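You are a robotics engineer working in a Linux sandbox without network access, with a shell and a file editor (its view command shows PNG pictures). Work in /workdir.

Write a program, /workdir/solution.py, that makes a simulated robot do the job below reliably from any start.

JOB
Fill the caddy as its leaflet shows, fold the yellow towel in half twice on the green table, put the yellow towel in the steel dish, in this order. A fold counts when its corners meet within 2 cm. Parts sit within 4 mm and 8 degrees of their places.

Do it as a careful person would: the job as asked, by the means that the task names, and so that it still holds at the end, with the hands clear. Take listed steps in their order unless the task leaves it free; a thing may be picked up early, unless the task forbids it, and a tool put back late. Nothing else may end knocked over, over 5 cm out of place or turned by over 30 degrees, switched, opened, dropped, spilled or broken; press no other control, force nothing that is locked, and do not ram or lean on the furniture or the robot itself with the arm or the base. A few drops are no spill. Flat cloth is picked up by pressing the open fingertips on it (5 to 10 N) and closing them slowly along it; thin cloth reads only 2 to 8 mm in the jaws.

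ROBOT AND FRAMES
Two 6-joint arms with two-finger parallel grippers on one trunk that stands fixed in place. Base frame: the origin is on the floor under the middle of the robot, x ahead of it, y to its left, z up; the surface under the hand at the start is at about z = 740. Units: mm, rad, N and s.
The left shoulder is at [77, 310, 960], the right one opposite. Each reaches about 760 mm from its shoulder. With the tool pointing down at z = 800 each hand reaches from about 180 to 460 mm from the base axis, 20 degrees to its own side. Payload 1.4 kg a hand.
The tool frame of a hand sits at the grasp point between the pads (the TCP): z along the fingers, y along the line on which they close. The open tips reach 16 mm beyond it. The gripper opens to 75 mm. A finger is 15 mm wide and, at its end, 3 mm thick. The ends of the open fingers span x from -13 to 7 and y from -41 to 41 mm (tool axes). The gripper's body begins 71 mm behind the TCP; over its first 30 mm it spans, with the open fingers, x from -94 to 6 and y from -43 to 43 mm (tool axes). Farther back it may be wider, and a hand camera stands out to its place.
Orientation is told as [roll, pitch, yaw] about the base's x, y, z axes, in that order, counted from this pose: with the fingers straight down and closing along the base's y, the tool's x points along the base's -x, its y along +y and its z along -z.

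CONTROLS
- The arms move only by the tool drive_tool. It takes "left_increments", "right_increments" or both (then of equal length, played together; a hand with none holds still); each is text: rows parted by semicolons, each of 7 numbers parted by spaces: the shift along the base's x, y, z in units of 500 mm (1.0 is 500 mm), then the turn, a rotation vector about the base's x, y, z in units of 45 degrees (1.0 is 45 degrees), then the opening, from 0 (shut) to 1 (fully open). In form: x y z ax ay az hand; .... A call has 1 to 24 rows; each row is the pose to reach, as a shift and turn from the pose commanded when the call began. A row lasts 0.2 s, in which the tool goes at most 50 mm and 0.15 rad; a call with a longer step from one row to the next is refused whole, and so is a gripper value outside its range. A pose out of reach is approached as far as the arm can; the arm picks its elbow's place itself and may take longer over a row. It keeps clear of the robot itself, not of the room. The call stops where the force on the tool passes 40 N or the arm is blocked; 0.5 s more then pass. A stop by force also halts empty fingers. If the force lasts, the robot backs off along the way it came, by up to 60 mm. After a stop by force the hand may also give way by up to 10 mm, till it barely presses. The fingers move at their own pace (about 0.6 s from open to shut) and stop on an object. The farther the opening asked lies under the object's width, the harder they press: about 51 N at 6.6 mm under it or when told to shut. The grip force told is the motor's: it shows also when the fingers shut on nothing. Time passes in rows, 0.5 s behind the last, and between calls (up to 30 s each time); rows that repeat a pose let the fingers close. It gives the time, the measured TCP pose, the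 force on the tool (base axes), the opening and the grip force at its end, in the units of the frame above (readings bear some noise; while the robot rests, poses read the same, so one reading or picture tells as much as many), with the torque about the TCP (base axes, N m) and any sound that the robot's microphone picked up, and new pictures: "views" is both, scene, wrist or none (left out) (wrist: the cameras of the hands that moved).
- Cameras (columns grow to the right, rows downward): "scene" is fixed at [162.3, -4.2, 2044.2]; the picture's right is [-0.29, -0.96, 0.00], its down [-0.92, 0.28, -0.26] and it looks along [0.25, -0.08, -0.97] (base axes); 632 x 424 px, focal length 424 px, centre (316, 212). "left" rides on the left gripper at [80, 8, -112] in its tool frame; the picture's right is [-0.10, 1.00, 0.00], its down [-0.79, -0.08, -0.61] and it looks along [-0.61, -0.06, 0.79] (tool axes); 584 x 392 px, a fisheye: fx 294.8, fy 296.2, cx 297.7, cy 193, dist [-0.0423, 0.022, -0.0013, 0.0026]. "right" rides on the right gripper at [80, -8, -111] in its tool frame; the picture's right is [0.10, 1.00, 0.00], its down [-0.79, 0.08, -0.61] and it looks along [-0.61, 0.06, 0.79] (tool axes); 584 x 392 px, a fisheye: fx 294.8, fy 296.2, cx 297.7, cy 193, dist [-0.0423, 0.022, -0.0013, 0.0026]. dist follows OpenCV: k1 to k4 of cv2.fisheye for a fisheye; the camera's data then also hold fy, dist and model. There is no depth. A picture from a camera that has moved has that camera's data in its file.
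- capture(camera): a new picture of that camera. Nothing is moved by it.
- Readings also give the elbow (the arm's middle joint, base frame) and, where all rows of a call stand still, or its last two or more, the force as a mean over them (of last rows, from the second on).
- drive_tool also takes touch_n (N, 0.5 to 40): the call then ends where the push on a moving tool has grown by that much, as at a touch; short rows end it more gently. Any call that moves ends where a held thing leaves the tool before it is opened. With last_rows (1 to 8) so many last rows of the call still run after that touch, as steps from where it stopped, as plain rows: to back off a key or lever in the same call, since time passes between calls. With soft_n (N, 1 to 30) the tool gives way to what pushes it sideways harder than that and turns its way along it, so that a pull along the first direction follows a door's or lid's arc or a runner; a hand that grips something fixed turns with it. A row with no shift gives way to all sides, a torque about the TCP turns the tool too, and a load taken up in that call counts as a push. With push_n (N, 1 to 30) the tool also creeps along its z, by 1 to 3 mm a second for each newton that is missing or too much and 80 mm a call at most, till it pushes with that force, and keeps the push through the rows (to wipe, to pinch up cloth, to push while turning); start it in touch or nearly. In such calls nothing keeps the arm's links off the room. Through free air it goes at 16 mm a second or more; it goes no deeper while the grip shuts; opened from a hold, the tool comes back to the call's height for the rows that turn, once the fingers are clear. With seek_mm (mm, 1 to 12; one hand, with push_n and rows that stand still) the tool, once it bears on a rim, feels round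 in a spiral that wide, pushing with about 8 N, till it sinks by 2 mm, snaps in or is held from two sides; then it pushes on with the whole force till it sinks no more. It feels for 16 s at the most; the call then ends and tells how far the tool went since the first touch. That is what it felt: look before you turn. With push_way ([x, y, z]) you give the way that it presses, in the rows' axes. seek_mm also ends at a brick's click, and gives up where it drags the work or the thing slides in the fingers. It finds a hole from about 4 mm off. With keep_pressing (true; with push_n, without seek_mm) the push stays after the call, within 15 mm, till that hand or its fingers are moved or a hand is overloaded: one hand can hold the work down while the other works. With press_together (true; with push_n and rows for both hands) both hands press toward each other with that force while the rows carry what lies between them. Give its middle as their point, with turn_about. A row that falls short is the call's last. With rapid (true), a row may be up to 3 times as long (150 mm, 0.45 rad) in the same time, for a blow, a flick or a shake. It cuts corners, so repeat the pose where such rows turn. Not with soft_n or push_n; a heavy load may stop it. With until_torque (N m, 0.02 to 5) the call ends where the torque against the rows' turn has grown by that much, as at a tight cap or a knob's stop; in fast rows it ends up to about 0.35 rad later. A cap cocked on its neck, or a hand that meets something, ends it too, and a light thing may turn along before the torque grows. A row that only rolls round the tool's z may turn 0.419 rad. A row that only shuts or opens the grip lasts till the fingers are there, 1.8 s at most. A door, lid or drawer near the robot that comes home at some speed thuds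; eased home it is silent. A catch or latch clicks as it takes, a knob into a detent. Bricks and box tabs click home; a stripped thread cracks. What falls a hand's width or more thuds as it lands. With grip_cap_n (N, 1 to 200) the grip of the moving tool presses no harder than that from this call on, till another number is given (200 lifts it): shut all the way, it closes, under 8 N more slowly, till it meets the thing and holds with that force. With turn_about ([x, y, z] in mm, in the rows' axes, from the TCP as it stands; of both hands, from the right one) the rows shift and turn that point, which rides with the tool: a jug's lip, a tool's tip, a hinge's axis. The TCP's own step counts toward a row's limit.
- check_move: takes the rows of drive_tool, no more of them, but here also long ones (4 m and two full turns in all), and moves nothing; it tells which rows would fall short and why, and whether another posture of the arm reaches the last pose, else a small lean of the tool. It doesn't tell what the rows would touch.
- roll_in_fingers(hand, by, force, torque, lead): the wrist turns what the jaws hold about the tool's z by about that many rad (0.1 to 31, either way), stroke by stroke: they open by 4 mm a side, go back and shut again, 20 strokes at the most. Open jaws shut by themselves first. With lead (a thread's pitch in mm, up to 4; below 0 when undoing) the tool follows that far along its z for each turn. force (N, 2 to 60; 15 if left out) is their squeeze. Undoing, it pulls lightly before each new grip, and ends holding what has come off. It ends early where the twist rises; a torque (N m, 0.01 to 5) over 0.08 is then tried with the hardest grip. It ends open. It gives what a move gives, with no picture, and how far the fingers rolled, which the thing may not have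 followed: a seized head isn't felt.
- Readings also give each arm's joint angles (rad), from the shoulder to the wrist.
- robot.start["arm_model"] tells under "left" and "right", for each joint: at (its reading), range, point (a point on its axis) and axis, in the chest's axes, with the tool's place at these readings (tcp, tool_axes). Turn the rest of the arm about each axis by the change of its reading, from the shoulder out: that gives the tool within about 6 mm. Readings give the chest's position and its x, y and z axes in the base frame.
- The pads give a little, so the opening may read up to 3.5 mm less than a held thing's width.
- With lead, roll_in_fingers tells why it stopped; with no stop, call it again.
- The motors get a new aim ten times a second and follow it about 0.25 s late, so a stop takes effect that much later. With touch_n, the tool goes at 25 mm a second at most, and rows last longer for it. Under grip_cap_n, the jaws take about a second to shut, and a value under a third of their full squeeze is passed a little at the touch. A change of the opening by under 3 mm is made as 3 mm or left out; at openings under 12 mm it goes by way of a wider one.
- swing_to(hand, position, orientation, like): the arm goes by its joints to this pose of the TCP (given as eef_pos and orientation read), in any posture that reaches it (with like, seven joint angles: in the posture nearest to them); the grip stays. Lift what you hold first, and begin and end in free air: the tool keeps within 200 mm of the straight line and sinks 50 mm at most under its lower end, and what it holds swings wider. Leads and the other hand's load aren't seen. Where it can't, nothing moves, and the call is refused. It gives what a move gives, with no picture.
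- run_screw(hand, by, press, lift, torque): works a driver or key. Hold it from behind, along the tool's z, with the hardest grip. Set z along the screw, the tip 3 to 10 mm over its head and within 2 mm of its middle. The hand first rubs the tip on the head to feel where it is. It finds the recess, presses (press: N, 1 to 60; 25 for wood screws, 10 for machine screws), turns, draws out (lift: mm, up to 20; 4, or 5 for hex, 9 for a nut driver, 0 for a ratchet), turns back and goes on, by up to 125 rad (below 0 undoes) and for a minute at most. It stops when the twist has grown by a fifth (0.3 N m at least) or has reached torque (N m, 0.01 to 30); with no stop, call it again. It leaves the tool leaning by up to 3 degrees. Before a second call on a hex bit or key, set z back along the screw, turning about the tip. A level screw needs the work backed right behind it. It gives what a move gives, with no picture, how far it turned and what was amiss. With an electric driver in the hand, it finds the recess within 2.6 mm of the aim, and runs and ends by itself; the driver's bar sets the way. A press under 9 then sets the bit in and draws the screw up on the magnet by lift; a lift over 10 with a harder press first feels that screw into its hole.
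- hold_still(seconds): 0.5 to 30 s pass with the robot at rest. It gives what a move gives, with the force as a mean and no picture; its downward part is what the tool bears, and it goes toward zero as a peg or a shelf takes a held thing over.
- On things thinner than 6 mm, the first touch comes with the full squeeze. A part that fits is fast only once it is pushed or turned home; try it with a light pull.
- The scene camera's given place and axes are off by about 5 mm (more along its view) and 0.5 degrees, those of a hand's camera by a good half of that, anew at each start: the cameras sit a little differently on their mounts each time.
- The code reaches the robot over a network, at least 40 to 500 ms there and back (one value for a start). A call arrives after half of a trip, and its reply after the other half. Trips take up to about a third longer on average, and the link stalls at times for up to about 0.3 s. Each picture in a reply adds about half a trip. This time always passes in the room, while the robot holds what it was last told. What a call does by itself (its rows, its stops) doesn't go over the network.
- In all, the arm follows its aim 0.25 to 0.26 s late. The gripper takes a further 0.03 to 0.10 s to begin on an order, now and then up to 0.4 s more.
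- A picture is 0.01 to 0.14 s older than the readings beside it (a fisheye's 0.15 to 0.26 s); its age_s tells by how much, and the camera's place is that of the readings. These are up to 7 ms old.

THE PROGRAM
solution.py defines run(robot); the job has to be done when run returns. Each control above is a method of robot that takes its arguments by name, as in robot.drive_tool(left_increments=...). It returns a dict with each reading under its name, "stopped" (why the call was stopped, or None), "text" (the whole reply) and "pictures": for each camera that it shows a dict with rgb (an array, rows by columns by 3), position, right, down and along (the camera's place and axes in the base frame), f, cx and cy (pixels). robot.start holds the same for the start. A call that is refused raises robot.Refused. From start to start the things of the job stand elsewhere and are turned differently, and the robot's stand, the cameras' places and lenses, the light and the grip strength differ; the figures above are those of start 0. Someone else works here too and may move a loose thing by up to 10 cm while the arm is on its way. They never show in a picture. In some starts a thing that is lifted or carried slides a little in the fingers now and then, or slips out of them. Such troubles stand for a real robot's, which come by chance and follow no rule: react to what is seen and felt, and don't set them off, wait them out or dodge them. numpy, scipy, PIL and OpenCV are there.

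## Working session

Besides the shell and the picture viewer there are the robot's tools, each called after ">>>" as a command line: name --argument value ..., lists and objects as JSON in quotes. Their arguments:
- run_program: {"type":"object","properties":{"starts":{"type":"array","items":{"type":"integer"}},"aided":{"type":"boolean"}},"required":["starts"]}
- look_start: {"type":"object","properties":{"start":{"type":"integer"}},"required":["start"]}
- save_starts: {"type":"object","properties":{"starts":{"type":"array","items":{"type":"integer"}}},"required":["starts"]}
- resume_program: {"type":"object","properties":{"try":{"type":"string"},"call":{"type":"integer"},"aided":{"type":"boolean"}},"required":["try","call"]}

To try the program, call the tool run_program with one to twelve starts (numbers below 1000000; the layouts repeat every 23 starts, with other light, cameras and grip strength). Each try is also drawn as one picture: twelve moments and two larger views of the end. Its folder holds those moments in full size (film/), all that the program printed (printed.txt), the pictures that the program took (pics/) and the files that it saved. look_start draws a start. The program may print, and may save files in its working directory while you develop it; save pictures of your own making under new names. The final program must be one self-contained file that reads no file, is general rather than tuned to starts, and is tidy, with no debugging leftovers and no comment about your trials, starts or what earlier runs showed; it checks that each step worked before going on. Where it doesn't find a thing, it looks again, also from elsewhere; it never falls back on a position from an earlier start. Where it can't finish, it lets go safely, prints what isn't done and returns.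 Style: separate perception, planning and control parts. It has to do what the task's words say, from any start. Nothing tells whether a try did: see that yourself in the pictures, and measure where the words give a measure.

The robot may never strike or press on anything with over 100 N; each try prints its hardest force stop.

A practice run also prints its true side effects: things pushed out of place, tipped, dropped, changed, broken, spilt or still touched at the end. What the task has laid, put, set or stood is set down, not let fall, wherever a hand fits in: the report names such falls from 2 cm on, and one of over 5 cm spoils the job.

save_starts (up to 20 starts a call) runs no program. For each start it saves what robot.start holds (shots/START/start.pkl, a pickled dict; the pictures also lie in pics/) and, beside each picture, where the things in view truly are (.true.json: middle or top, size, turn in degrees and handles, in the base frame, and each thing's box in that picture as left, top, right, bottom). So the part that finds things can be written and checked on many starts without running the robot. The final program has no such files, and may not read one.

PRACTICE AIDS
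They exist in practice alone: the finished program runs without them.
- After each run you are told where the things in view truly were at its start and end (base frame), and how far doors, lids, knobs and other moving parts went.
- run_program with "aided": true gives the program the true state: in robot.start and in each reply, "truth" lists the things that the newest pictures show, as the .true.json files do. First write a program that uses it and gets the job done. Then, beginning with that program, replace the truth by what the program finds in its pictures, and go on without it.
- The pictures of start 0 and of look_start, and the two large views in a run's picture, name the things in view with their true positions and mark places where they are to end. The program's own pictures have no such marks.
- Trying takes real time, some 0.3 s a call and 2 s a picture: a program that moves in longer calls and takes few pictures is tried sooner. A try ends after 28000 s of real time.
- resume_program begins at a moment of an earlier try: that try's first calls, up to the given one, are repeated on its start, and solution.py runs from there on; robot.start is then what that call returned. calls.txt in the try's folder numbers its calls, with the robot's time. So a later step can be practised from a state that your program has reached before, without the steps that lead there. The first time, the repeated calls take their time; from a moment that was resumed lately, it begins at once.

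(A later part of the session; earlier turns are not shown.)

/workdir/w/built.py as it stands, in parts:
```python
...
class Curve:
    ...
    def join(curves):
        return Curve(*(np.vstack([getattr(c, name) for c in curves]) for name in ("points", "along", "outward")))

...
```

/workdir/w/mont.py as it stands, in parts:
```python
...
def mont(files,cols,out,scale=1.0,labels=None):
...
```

```bash
cd /workdir; cut -c1-230 runs/061_start54/dbg.txt
```

```text
333 saved r333
339 rect pairs [317,89,743][6,-3,7] [312,-184,743][15,-5,6] 1 (array([410.4, -53.9, 743. ]), -0.03, array([200.5, 282.6]), 6)
342 sight right (array([14.5,  4.5,  0.1]), 0.0)
348 pinch right 36.0 3.0 tilt 17.86 width 2.6
351 sight left (array([ -2. , -17.6,  -0.2]), 0.0)
357 pinch left 36.0 3.0 tilt 10.01 width 2.2
357 site [320. -70. 743.] 0.0
360 widths [2.2, 2.6]
363 hang pairs [283,53,758][8,17,393] [281,-194,773][9,-9,366]  tips [ 290. -184. 1145.] [ 287.   51. 1142.]
368 lower left (array([295.7,  58.7, 742.8]), 0.5, array([ 7.8, -6.2, -0. ]))
369 lower right (array([ 334. , -210.5,  743.1]), 0.7, array([6.3, 7.8, 0. ]))
369 near pairs [303,63,743][104,0,69] [343,-209,743][63,2,58]  tips [ 406. -187.  800.] [400.  46. 799.]
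372 lower left (array([296.4,  59.1, 743.1]), 0.5, array([ 6.9, -7.2,  0. ]))
373 lower right (array([ 334.2, -209.5,  743.1]), 0.8, array([ 7.4,  6.7, -0. ]))
373 before pairs [302,63,743][49,-5,50] [342,-209,743][45,2,38]  tips [ 385. -185.  779.] [345.  42. 779.]
377 pressed pairs [302,63,743][21,-7,25] [342,-210,743][16,-1,12]  tips
378 opened pairs [298,64,743][6,-7,11] [341,-210,743][8,3,5]  tips
381 left pairs [298,63,743][7,-7,12] [341,-210,743][8,3,8]  tips
384 layers left [3.  7.2 0. ] [-4.  -2.8  0. ]
387 layers right [9.8 1.  0. ] [-1. -6.  0.]
387 misses {'left': array([  7., -10.]), 'right': array([10.8,  7. ])}
387 saved r387
394 rect pairs [298,63,743][6,-8,12] [341,-210,743][8,2,8] 1 (array([410.4, -62.1, 743. ]), 0.17, array([200.6, 281.7]), 4)
394 errors {'left': array([10.6, -5. ,  0. ]), 'right': array([ 7.1, 12. ,  0. ])}
397 sight right (array([ 8. , 11.4,  0.2]), 0.0)
403 pinch right 36.0 3.0 tilt 17.86 width 2.9
406 sight left (array([ 12.2, -14.1,  -0.2]), 0.0)
412 pinch left 36.0 3.0 tilt 10.01 width 3.8
412 site [320. -70. 743.] 0.0
415 widths [3.8, 2.9]
418 hang pairs [296,72,1139][-4,-7,19] [254,46,899][31,-250,250]  tips [ 288. -183. 1144.] [ 290.   47. 1142.]
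423 lower left (array([382. ,  39.2, 742.8]), 3.5, array([ 9.3, -3.8, -0. ]))
424 lower right None
427 lower left (array([342.4,  35.1, 742.9]), 3.6, array([ 9.2, -3.8, -0. ]))
428 lower right None
428 near pairs [362,66,805][2,-13,15] [379,37,743][-17,-247,72]  tips [ 362. -189.  799.] [356.  41. 799.]
432 hang pairs [288,72,1142][-4,-6,19] [243,52,902][39,-256,248]  tips [ 287. -183. 1142.] [ 283.   49. 1144.]
437 lower left (array([378.7,  34.4, 742.8]), 3.4, array([ 9.7, -2.4, -0. ]))
438 lower right None
441 lower left (array([341.5,  32. , 742.9]), 3.3, array([ 9.4, -3.5, -0. ]))
442 lower right None
442 near pairs [361,65,804][2,-13,16] [381,40,743][-19,-249,75]  tips [ 363. -189.  800.] [355.  40. 798.]
446 hang pairs [275,-4,1143][-4,-5,19] [218,-17,906][18,-260,245]  tips [ 246. -259. 1142.] [ 269.  -27. 1145.]
450 saved r450
461 hems [[686, -51], [734, -59], [654, -325], [421, -38]] 0 None
461 haul right [ 570.9 -156.3  767.1] [364.6 -77.6 767.1]
468 pinch right 60.0 8.0 tilt 17.1 width 2.7
471 saved r471
480 hems [[510, -66], [609, -24], [520, -284], [280, 5]] 0 None
480 drag right behind -1.0 [ 513.6 -291.8  743. ] 0.54 [409.8 106.9 762. ] 0.56 None
483 sight right (array([0.7, 1.4, 0. ]), 0.3)
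488 pinch right 40.0 7.0 tilt 4.71 width 2.7
494 pressed pairs [403,118,743][-115,-182,1] [592,63,743][-157,11,4]  tips
495 opened pairs [425,150,742][-136,-215,1] [592,65,743][-149,19,2]  tips
496 saved r496
503 hems [[442, 83], [592, 65], [426, 150], [289, -65]] 0 None
503 drag right behind 1.0 [277.8 -69.8 743. ] 1.01 [ 476.2 -220.3  762. ] 0.47 None
506 sight right (array([4.4, 3.5, 0.3]), 0.6)
512 pinch right 40.0 7.0 tilt 4.71 width 2.7
517 pressed pairs [486,-223,747][-136,269,3] [396,-7,743][138,104,0]  tips
518 opened pairs [474,-236,764][-100,285,12] [530,96,743][-135,-115,3]  tips
519 saved r519
528 hems [[395, -19], [530, 96], [386, 57], [464, -241]] 0 None
528 drag right ahead -1.0 [524.1  92.3 743. ] 1.52 [396.2 218.5 762.1] 1.95 None
531 sight right (array([-4.2, -6.3,  0.3]), 2.9)
537 pinch right 40.0 6.0 tilt 25.65 width 6.6
542 pressed pairs [301,129,771][240,-169,9] [355,89,745][49,170,3]  tips
543 opened pairs [301,129,772][240,-169,8] [379,268,742][-24,-180,4]  tips
544 saved r544
559 hems [[356, 87], [367, 260], [301, 128], [541, -40]] 0 None
559 haul right [429.7  84.3 767.1] [366.1 -80.3 767.1]
566 pinch right 60.0 8.0 tilt 17.1 width 7.0
569 saved r569
578 hems [[308, -89], [312, 105], [241, -68], [547, -122]] 0 None
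578 drag left behind 1.0 [361.6 105.9 743. ] 1.29 [370.  320.2 762. ] 0.47 None
582 sight left (array([-7.9, -5.4, -0.1]), 2.2)
587 pinch left 40.0 7.0 tilt 4.71 width 5.9
592 pressed pairs [526,32,766][-241,153,18] [327,135,743][12,199,2]  tips
593 opened pairs [526,32,766][-241,152,17] [327,135,743][12,198,4]  tips
594 saved r594
608 hems [[327, 135], [339, 336], [285, 184], [526, 32]] 0 None
608 haul right [407.4 162.7 766.8] [364.5 -83.6 766.8]
615 pinch right 60.0 8.0 tilt 28.5 width 9.8
618 saved r618
627 hems [[280, -95], [335, 135], [247, -83], [523, -106]] 0 None
627 drag right behind -1.0 [ 519.7 -111.   743. ] 1.03 [571.2  64.8 761.7] 0.89 None
630 sight right (array([2.5, 0. , 0.2]), 1.0)
636 pinch right 40.0 7.0 tilt 7.39 width 3.0
641 pressed pairs [592,81,757][-298,-170,11] [471,-141,743][-192,258,2]  tips
642 opened pairs [292,-76,770][311,139,3] [471,-141,744][-193,258,1]  tips
643 saved r643
652 hems [[467, -143], [278, 117], [292, -74], [602, 64]] 0 None
652 drag right behind -1.0 [ 462.  -150.2  743. ] 0.65 [466.6 104.7 761.6] 1.15 None
655 sight right (array([ 0.2, -0.1,  0.2]), 0.3)
660 pinch right 40.0 7.0 tilt 4.71 width 2.2
666 pressed pairs [280,-57,744][193,168,9] [576,126,774][-138,-248,1]  tips
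667 opened pairs [280,-57,744][191,169,8] [575,127,774][-137,-249,2]  tips
668 saved r668
680 hems [[461, 119], [280, -57], [443, -126], [578, 129]] 0 None
680 drag left behind -1.0 [579.6 143.1 743. ] 2.09 [438.8 297.7 762. ] 0.1 None
684 sight left (array([-6.7, -5.2, -0.1]), 2.9)
690 pinch left 40.0 6.0 tilt 0.0 width 2.9
694 pressed pairs [316,-64,746][92,259,17] [403,-31,757][40,340,11]  tips
695 opened pairs [316,-64,747][95,256,24] [401,-29,757][62,333,16]  tips
696 saved r696
703 hems [[411, 191], [316, -64], [400, -29], [484, 340]] 0 None
703 drag right ahead 1.0 [465.  -35.5 743. ] 1.52 [ 631.3 -114.9  762.4] 0.6 None
706 sight right (array([-3.8,  5.5,  0. ]), 2.3)
712 pinch right 40.0 6.0 tilt 0.0 width 8.0
717 pressed pairs [501,-146,744][144,278,49] [442,164,743][162,-261,15]  tips
718 opened pairs [501,-150,744][144,282,49] [442,164,743][154,-255,15]  tips
719 saved r719
731 hems [[645, 132], [487, -156], [623, -133], [442, 164]] 0 None
731 drag right ahead 1.0 [ 478.  -160.7  743. ] 0.75 [ 634.4 -289.4  762.8] 0.67 None
734 sight right (array([ 2. ,  0.2, -0.1]), 0.4)
740 pinch right 40.0 7.0 tilt 4.71 width 2.6
745 pressed pairs [616,55,753][15,-344,13] [415,-40,743][318,-165,20]  tips
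746 opened pairs [639,-297,749][-23,352,4] [415,-40,743][318,-165,20]  tips
747 saved r747
759 hems [[616, 55], [633, -304], [733, -205], [415, -40]] 0 None
759 drag right behind 1.0 [407.6 -45.1 743. ] 0.39 [ 304.2 -228.   762. ] 0.17 None
762 sight right (array([-0.4,  1.5,  0.1]), 0.4)
768 pinch right 40.0 7.0 tilt 4.71 width 2.9
773 pressed pairs [411,-7,750][224,-291,4] [303,-227,745][351,67,11]  tips
774 opened pairs [412,-6,743][215,-293,11] [284,-202,746][359,41,10]  tips
775 saved r775
787 hems [[411, -6], [625, -299], [641, -162], [261, -212]] 0 None
787 haul right [ 454.7 -161.7  766. ] [370.  -76.5 766. ]
794 pinch right 60.0 8.0 tilt 0.0 width 10.6
797 saved r797
806 hems [[306, 46], [501, -234], [544, -103], [240, -198]] 0 None
806 drag right behind -1.0 [ 492.9 -237.9  743. ] 0.58 [ 465.  -221.4  762. ] 0.17 None
809 sight right (array([ 4.7, -3. ,  0.2]), 0.4)
815 pinch right 40.0 7.0 tilt 4.71 width 2.6
821 pressed pairs [324,41,743][160,-263,12] [253,-203,743][318,57,12]  tips
822 opened pairs [324,41,743][152,-258,16] [253,-203,743][323,60,14]  tips
823 saved r823
829 hems [[324, 41], [469, -240], [577, -142], [253, -203]] 0 None
829 drag right behind -1.0 [ 248.7 -208.1  743. ] 0.71 [464.8 104.6 761.5] 1.16 None
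833 sight right (array([ 1.3, -2.3,  0.3]), 0.7)
838 pinch right 40.0 7.0 tilt 4.71 width 3.0
844 pressed pairs [463,118,745][-65,-48,13] [527,104,761][48,-215,19]  tips
845 cut None ["right hand out of reach, approached as far as the arm can: row 8 (row 8: the arm can't take that pose from this posture; short by 3.0 mm and 0.0 rad)"]
846 opened pairs [398,70,758][72,67,6] [528,103,760][36,-214,19]  tips
847 TROUBLE the towel does not come right
```

```bash
cd /workdir; cat w/tops.py; python w/tops.py 061_start54 1.0
```

```text
import sys,glob; sys.path.insert(0,'/workdir/w'); from mont import mont
import numpy as np
runs=sorted(glob.glob(f'/workdir/runs/{sys.argv[1]}*')); sc=float(sys.argv[2]) if len(sys.argv)>2 else .75
F=[sorted(glob.glob(r+'/top_*.png')) for r in runs]; n=max(map(len,F)); ims=[];lab=[]
for r,f in zip(runs,F):
    ims+=f+[np.zeros((9,9,3),np.uint8)]*(n-len(f)); lab+=[r.split('start')[-1]+' '+x.split('top_')[-1][:-4] for x in f]+['']*(n-len(f))
cols=n*max(1,int(1900/(300*sc*n)))
mont(ims,cols,'/workdir/w/a.png',scale=sc,labels=lab)
```

View /workdir/w/a.png

```text
read_image /workdir/w/a.png failed: ret.returncode=1, ret.stderr=b'convert: the picture is 4680x260 pixels; each side may be at most 4096\n'
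```

```bash
cd /workdir; sed -i 's|^cols=.*|cols=n*max(1,int(1900/(260*sc*n))) if n*260*sc<1900 else int(1900/(260*sc))|' w/tops.py; python w/tops.py 061_start54 1.15
```

```text
(no output)
```

View /workdir/w/a.png

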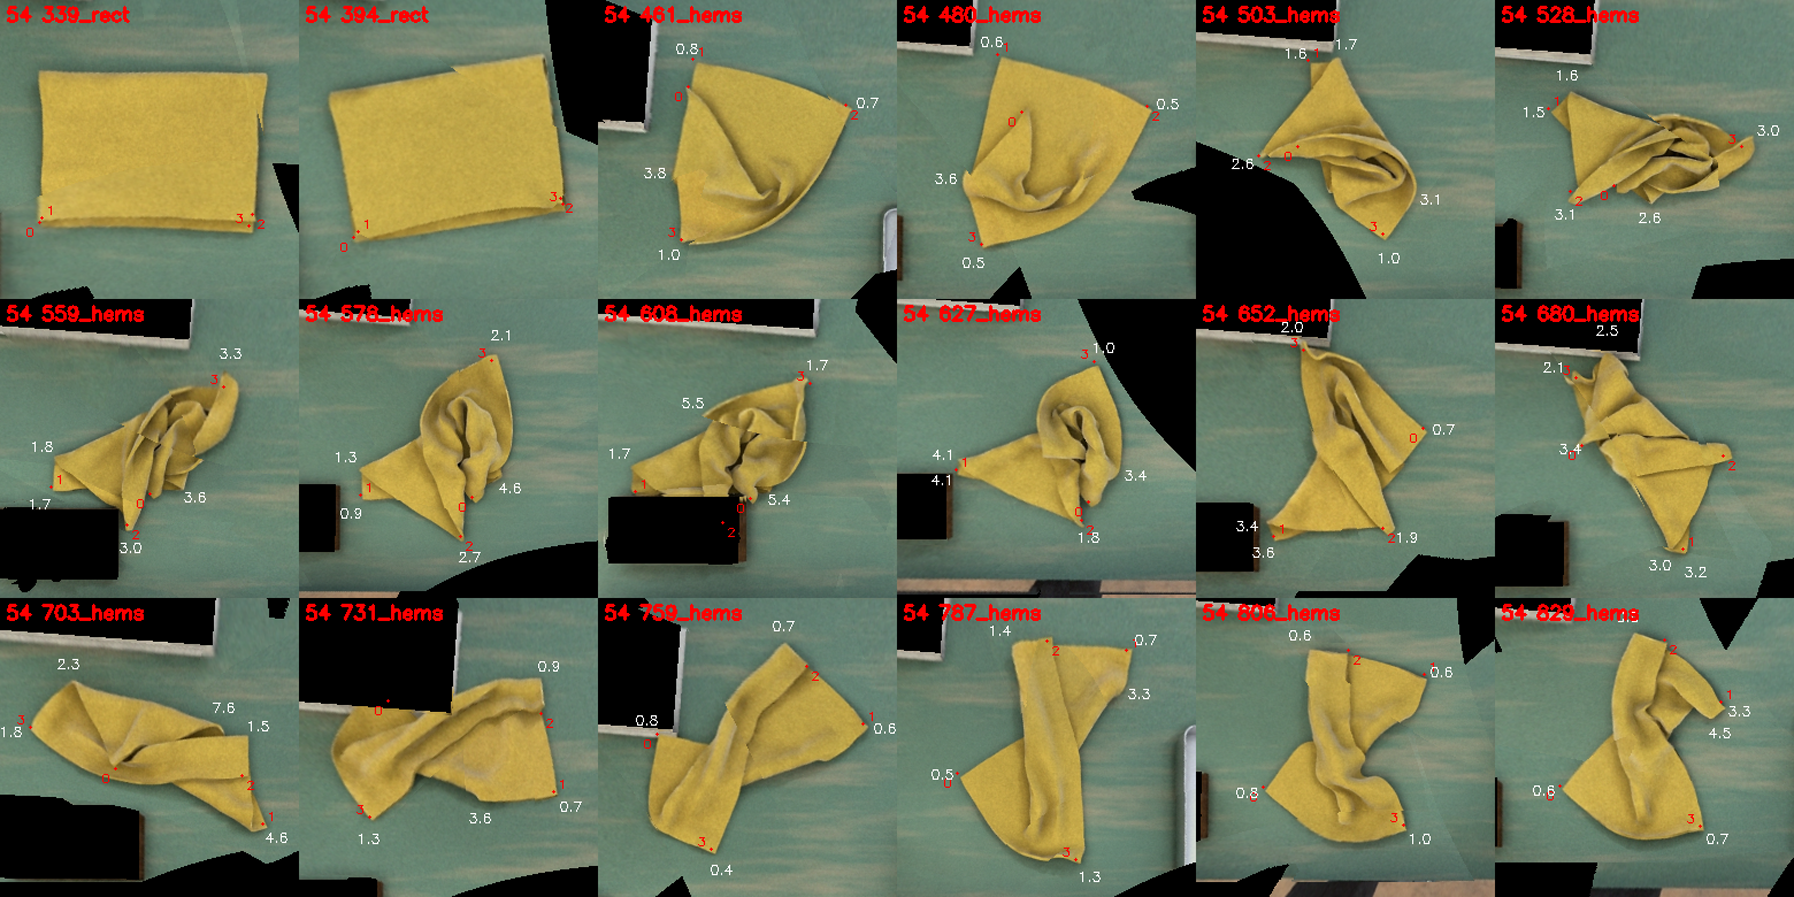

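```bash
cd /workdir; python - <<'EOF'
import sys,glob,re; sys.path.insert(0,'/workdir/w'); from mont import mont
import numpy as np
ims=[];lab=[]
for r in sorted(glob.glob('/workdir/runs/022*')):
    f=[x for x in sorted(glob.glob(r+'/top_*.png')) if 'hems' in x][:4]
    ims+=f+[np.zeros((9,9,3),np.uint8)]*(4-len(f)); lab+=[r.split('start')[-1]+' '+x.split('top_')[-1][:3] for x in f]+['']*(4-len(f))
    print(r[-2:],' | '.join(re.sub(r'\s+',' ',l.strip())[:78] for l in open(r+'/dbg.txt') if re.match(r'\d+ (drag|haul)',l))[:420])
mont(ims,8,'/workdir/w/a.png',scale=.78,labels=lab)
EOF
```

```text
46 186 drag right behind -1.0 [ 492.8 -355.2 743. ] 0.89 [ 685.9 -344.6 761.7] 1. | 210 drag right behind 1.0 [ 448.4 -394.8 743. ] 0.75 [347.2 6.5 762. ] 58.11 | 231 drag right behind -1.0 [ 302. -219.6 743. ] 0.78 [ 538.5 -312.1 762. ] 0.0 | 252 drag right behind 1.0 [412. -23.1 743. ] 1.75 [ 353.4 -280.1 762. ] 0.0 | 273 drag right behind 1.0 [ 535.4 -144.4 743. ] 1.84 [394.9 16.8 762. ] 0.0 | 283 haul right [ 437.9 
47 176 drag right behind -1.0 [ 586.7 -380.8 743. ] 1.31 [ 669.1 -494.3 761.7] 1. | 201 haul right [ 582.8 -323.6 767. ] [360.3 -82.1 767. ] | 216 drag right ahead -1.0 [498.9 24.5 743. ] 0.66 [428.9 178. 762.4] 1.9 | 243 drag right behind -1.0 [ 611.1 -116.8 743. ] 1.21 [ 364.8 -199.9 762. ] 50 | 265 drag left ahead -1.0 [552.2 77. 743. ] 0.73 [366.3 39.4 763. ] 240.44 | 295 drag right behind -1.0 [ 468.7 -256.6 743. ]
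48 227 drag right behind -1.0 [ 560.6 -198.5 743. ] 1.07 [ 701.6 -247.5 761.5] 1. | 252 drag right ahead 1.0 [ 461. -258. 743.] 0.73 [369.7 71. 762. ] 27.03
49 198 drag right behind -1.0 [ 346.2 -473.6 743. ] 0.87 [ 562.1 -472.6 763.1] 0. | 222 drag right ahead 1.0 [ 308.7 -506.1 743. ] 0.65 [371.5 -0. 762.9] 130.07 | 245 drag right behind 1.0 [ 218.6 -180.5 743. ] 0.73 [ 343.8 -398.8 762. ] 0.0 | 266 haul right [ 377.1 -230.4 766. ] [ 365. -130.4 766. ] | 281 drag right behind -1.0 [ 304.3 -308.4 743. ] 1.09 [ 484.3 -432.5 762. ] 0. | 305 drag right behind 1.0 [ 263.4 -309
50 183 drag right behind -1.0 [ 448.2 -329.4 743. ] 0.86 [ 651.7 -367.7 762.1] 0. | 208 drag right behind 1.0 [ 405.1 -374.8 743. ] 0.59 [324.3 6.6 762. ] 55.78
51 235 drag right behind -1.0 [ 429.7 -369.7 743. ] 3.63 [ 626.1 -436.9 762.1] 0. | 242 drag right behind -1.0 [ 508.2 -336.9 743. ] 2.2 [ 555.4 -101.4 763.1] 0.3 | 248 drag right behind -1.0 [ 577.1 -194.5 743. ] 3.57 [519.5 36.2 762.9] 0.45 | 257 drag right behind 1.0 [ 540.7 -196.8 743. ] 1.77 [471.6 -1.8 762.3] 0.05 | 279 drag right behind -1.0 [ 595.1 -274.9 743. ] 1.0 [552.3 -21.3 762.9] 0.85 | 317 drag right behi
52 184 drag right behind -1.0 [ 432.8 -239.6 743. ] 0.88 [ 640.8 -261.2 762.6] 0. | 208 drag right ahead 1.0 [ 400.9 -291.6 743. ] 0.76 [370.1 64. 762. ] 30.16 | 230 drag right behind -1.0 [618.9 20.8 743. ] 0.53 [515.3 180.5 758.3] 4.5 | 252 drag right behind -1.0 [ 485.4 -168.4 743. ] 1.15 [ 363.6 -195.4 762. ] 14 | 274 drag right behind 1.0 [274.3 1.2 743. ] 1.05 [ 268.6 -223.7 762. ] 0.0 | 299 drag left ahead -1.0 [
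53 177 drag right behind -1.0 [ 488. -362.5 743. ] 1.55 [ 640.3 -434.2 762.4] 0.6 | 199 drag right behind -1.0 [ 641.1 -483. 743. ] 1.08 [ 367.3 -235.2 763.1] 221 | 221 drag right behind 1.0 [ 310.6 -227.1 743. ] 1.16 [ 314.7 -411.5 762. ] 0.0 | 242 haul right [ 417.8 -274.5 766. ] [365. -81.7 766. ] | 258 drag right behind 1.0 [ 215.1 -220.4 743. ] 0.42 [ 415. -376.5 763. ] 0.25 | 280 drag right ahead -1.0 [371.9 -27.8
54 186 drag right behind -1.0 [ 411.1 -238.4 743. ] 0.84 [ 618.3 -278.5 762.9] 0. | 207 drag right ahead 1.0 [ 365.7 -260.5 743. ] 0.79 [371.1 60.7 762.6] 37.15
55 207 drag right behind -1.0 [ 485.2 -357.5 743. ] 0.87 [ 660.6 -329.2 762.6] 0. | 232 drag right behind 1.0 [ 419.2 -389.5 743. ] 0.48 [323. 6.5 762. ] 58.43
56 186 drag right behind -1.0 [ 477.1 -296.3 743. ] 1.03 [ 653.6 -299.6 762.4] 0. | 210 drag right behind 1.0 [ 405.1 -342.1 743. ] 0.54 [326.7 6.8 762. ] 47.81 | 230 drag right behind -1.0 [ 282.5 -209.6 743. ] 0.71 [ 523.7 -293.2 762. ] 0. | 253 drag right behind 1.0 [352.2 -4.5 743. ] 1.85 [ 313. -254.1 762. ] 0.0 | 275 drag right behind 1.0 [ 293.3 -364.8 743. ] 0.96 [310.6 5.7 762. ] 127.94 | 297 drag right behind 
57 199 drag right behind -1.0 [ 443.7 -250. 743. ] 1.39 [ 658.3 -255.7 762.1] 0.6 | 223 drag right ahead 1.0 [ 414.7 -273.5 743. ] 0.52 [376.6 65.9 762. ] 28.45 | 245 drag right behind 1.0 [ 341.2 -165.4 743. ] 0.71 [ 592.4 -261.5 762.6] 0.4 | 266 drag right ahead 1.0 [ 362.3 -200.3 743. ] 0.5 [ 576.6 -238.9 763. ] 0.95 | 288 haul right [ 541.5 -121.3 766.9] [368.2 -81.3 766.9] | 303 drag right behind -1.0 [ 496.2 -230.
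```

View /workdir/w/a.png

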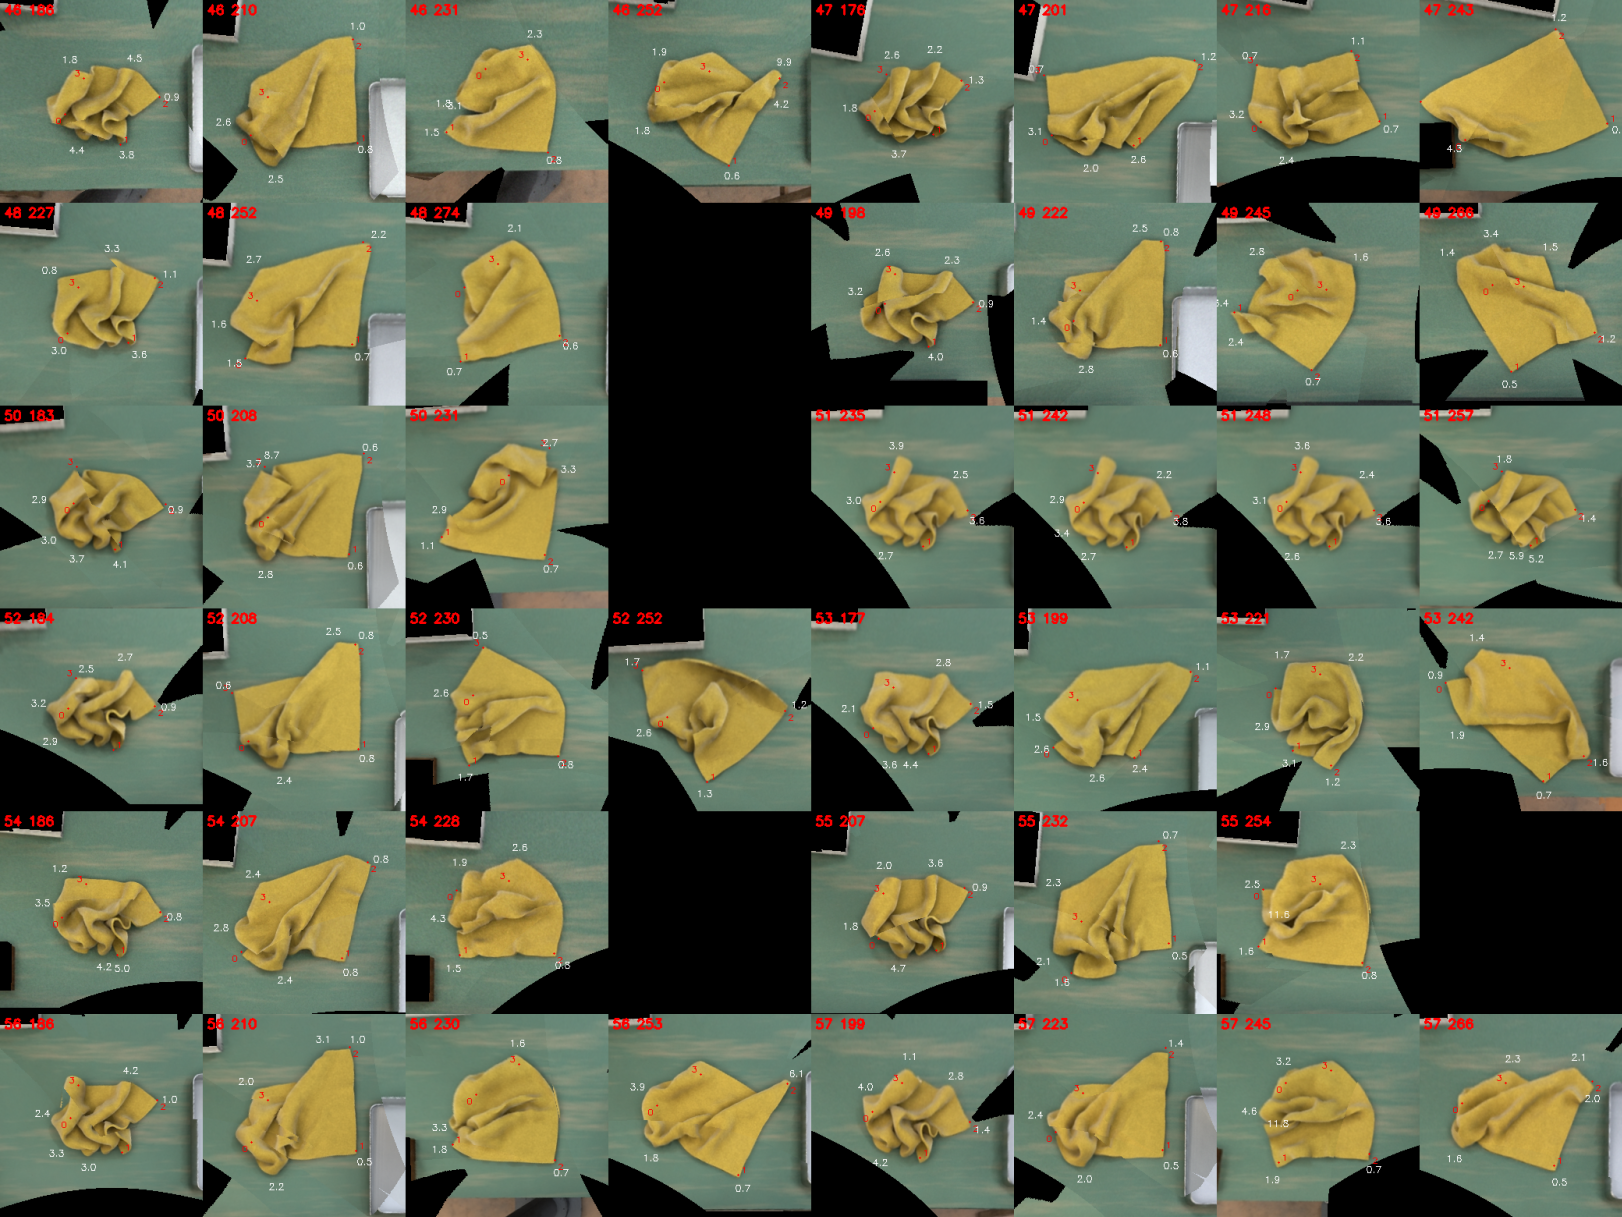

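```bash
cd /workdir; grep -h "pinch .* 3[68].0 [34]" runs/03[5-9]*/dbg.txt runs/04*/dbg.txt | awk '{print $3,$4,$5,$9}' | tr '\n' ';'; echo; grep -h -A3 "pinch left 36" runs/036*/dbg.txt | cut -c1-150 | head; grep -h " left pairs\| rect pairs" runs/03[2-9]*/dbg.txt | cut -c1-100; sed -n 1,400p runs/022_start51/dbg.txt | grep -A14 "^235 drag" | cut -c1-170
```

```text
right 38.0 3.0 3.7;right 36.0 3.0 2.2;left 36.0 3.0 2.6;right 36.0 3.0 2.6;left 36.0 3.0 6.7;right 36.0 3.0 2.2;left 36.0 3.0 2.6;right 36.0 3.0 2.4;left 36.0 3.0 2.6;right 36.0 3.0 2.2;left 36.0 3.0 2.6;right 36.0 3.0 2.4;left 36.0 3.0 2.6;right 36.0 3.0 2.4;left 36.0 3.0 2.6;right 36.0 3.0 2.4;left 36.0 3.0 2.2;
349 pinch left 36.0 3.0 tilt 10.01 width 2.6
349 site [ 380. -160.  743.] 0.58
356 hang pairs [235,-64,770][46,-35,367] [391,-283,752][26,-26,387]  tips [ 414. -272. 1138.] [ 290.  -77. 1143.]
360 apex pairs [276,-29,743][264,-38,135] [413,-268,743][274,-27,133]  tips [ 644. -124.  879.] [517.  72. 880.]
522 left pairs [332,-48,743][-3,-6,23] [520,-245,743][-19,6,15]  tips
529 rect pairs [332,-48,743][-3,-6,23] [520,-245,743][-19,6,15] [ 473.6 -114.   743. ] 0.64 [176.9 2
378 left pairs [276,-23,743][1,-4,6] [410,-267,743][6,6,9]  tips
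386 rect pairs [276,-23,743][1,-4,6] [410,-267,743][6,6,9] [420.8 -99.5 743. ] 0.5 [199.7 286.4] 3
377 left pairs [313,-16,743][0,-5,6] [469,-245,743][6,6,9]  tips
384 rect pairs [313,-16,743][0,-5,6] [469,-245,743][6,6,9] [463.9 -78.8 743. ] 0.6 [200.3 282.6] 3
377 left pairs [311,-12,743][2,-5,6] [467,-242,743][8,9,9]  tips
384 rect pairs [311,-12,743][2,-5,6] [467,-242,743][8,9,9] [463.3 -74.7 743. ] 0.6 [201.2 283. ] 3
235 drag right behind -1.0 [ 429.7 -369.7  743. ] 3.63 [ 626.1 -436.9  762.1] 0.65
238 sight right None
238 TROUBLE the towel's corner is not where it was
242 hems [[462, -148], [347, -257], [440, -371], [538, -183]] []
242 drag right behind -1.0 [ 508.2 -336.9  743. ] 2.2 [ 555.4 -101.4  763.1] 0.3
245 sight right None
245 TROUBLE the towel's corner is not where it was
248 hems [[462, -148], [347, -257], [440, -371], [538, -183]] []
248 drag right behind -1.0 [ 577.1 -194.5  743. ] 3.57 [519.5  36.2 762.9] 0.45
251 sight right None
251 TROUBLE the towel's corner is not where it was
257 hems [[462, -148], [347, -257], [440, -371], [538, -183]] []
257 drag right behind 1.0 [ 540.7 -196.8  743. ] 1.77 [471.6  -1.8 762.3] 0.05
260 sight right (array([-14.4,  10.3,   0.3]), 3.575949983389609)
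266 pinch right 40.0 6.0 tilt 0.0 width 4.0
```

```bash
cd /workdir; wc -l src/*.py
```

```text
   218 src/a_geom.py
   502 src/b_calib.py
   359 src/c_things.py
   143 src/d_scene.py
   268 src/d_towel.py
    36 src/dev.py
   450 src/e_cloth.py
   172 src/e_space.py
   179 src/e_transfer.py
   163 src/f_rig.py
   107 src/g_moves.py
   342 src/h_caddy.py
   544 src/i_towel.py
    51 src/j_job.py
    46 src/m0.py
   101 src/x0.py
    51 src/x1.py
    49 src/x2.py
  3781 total
```

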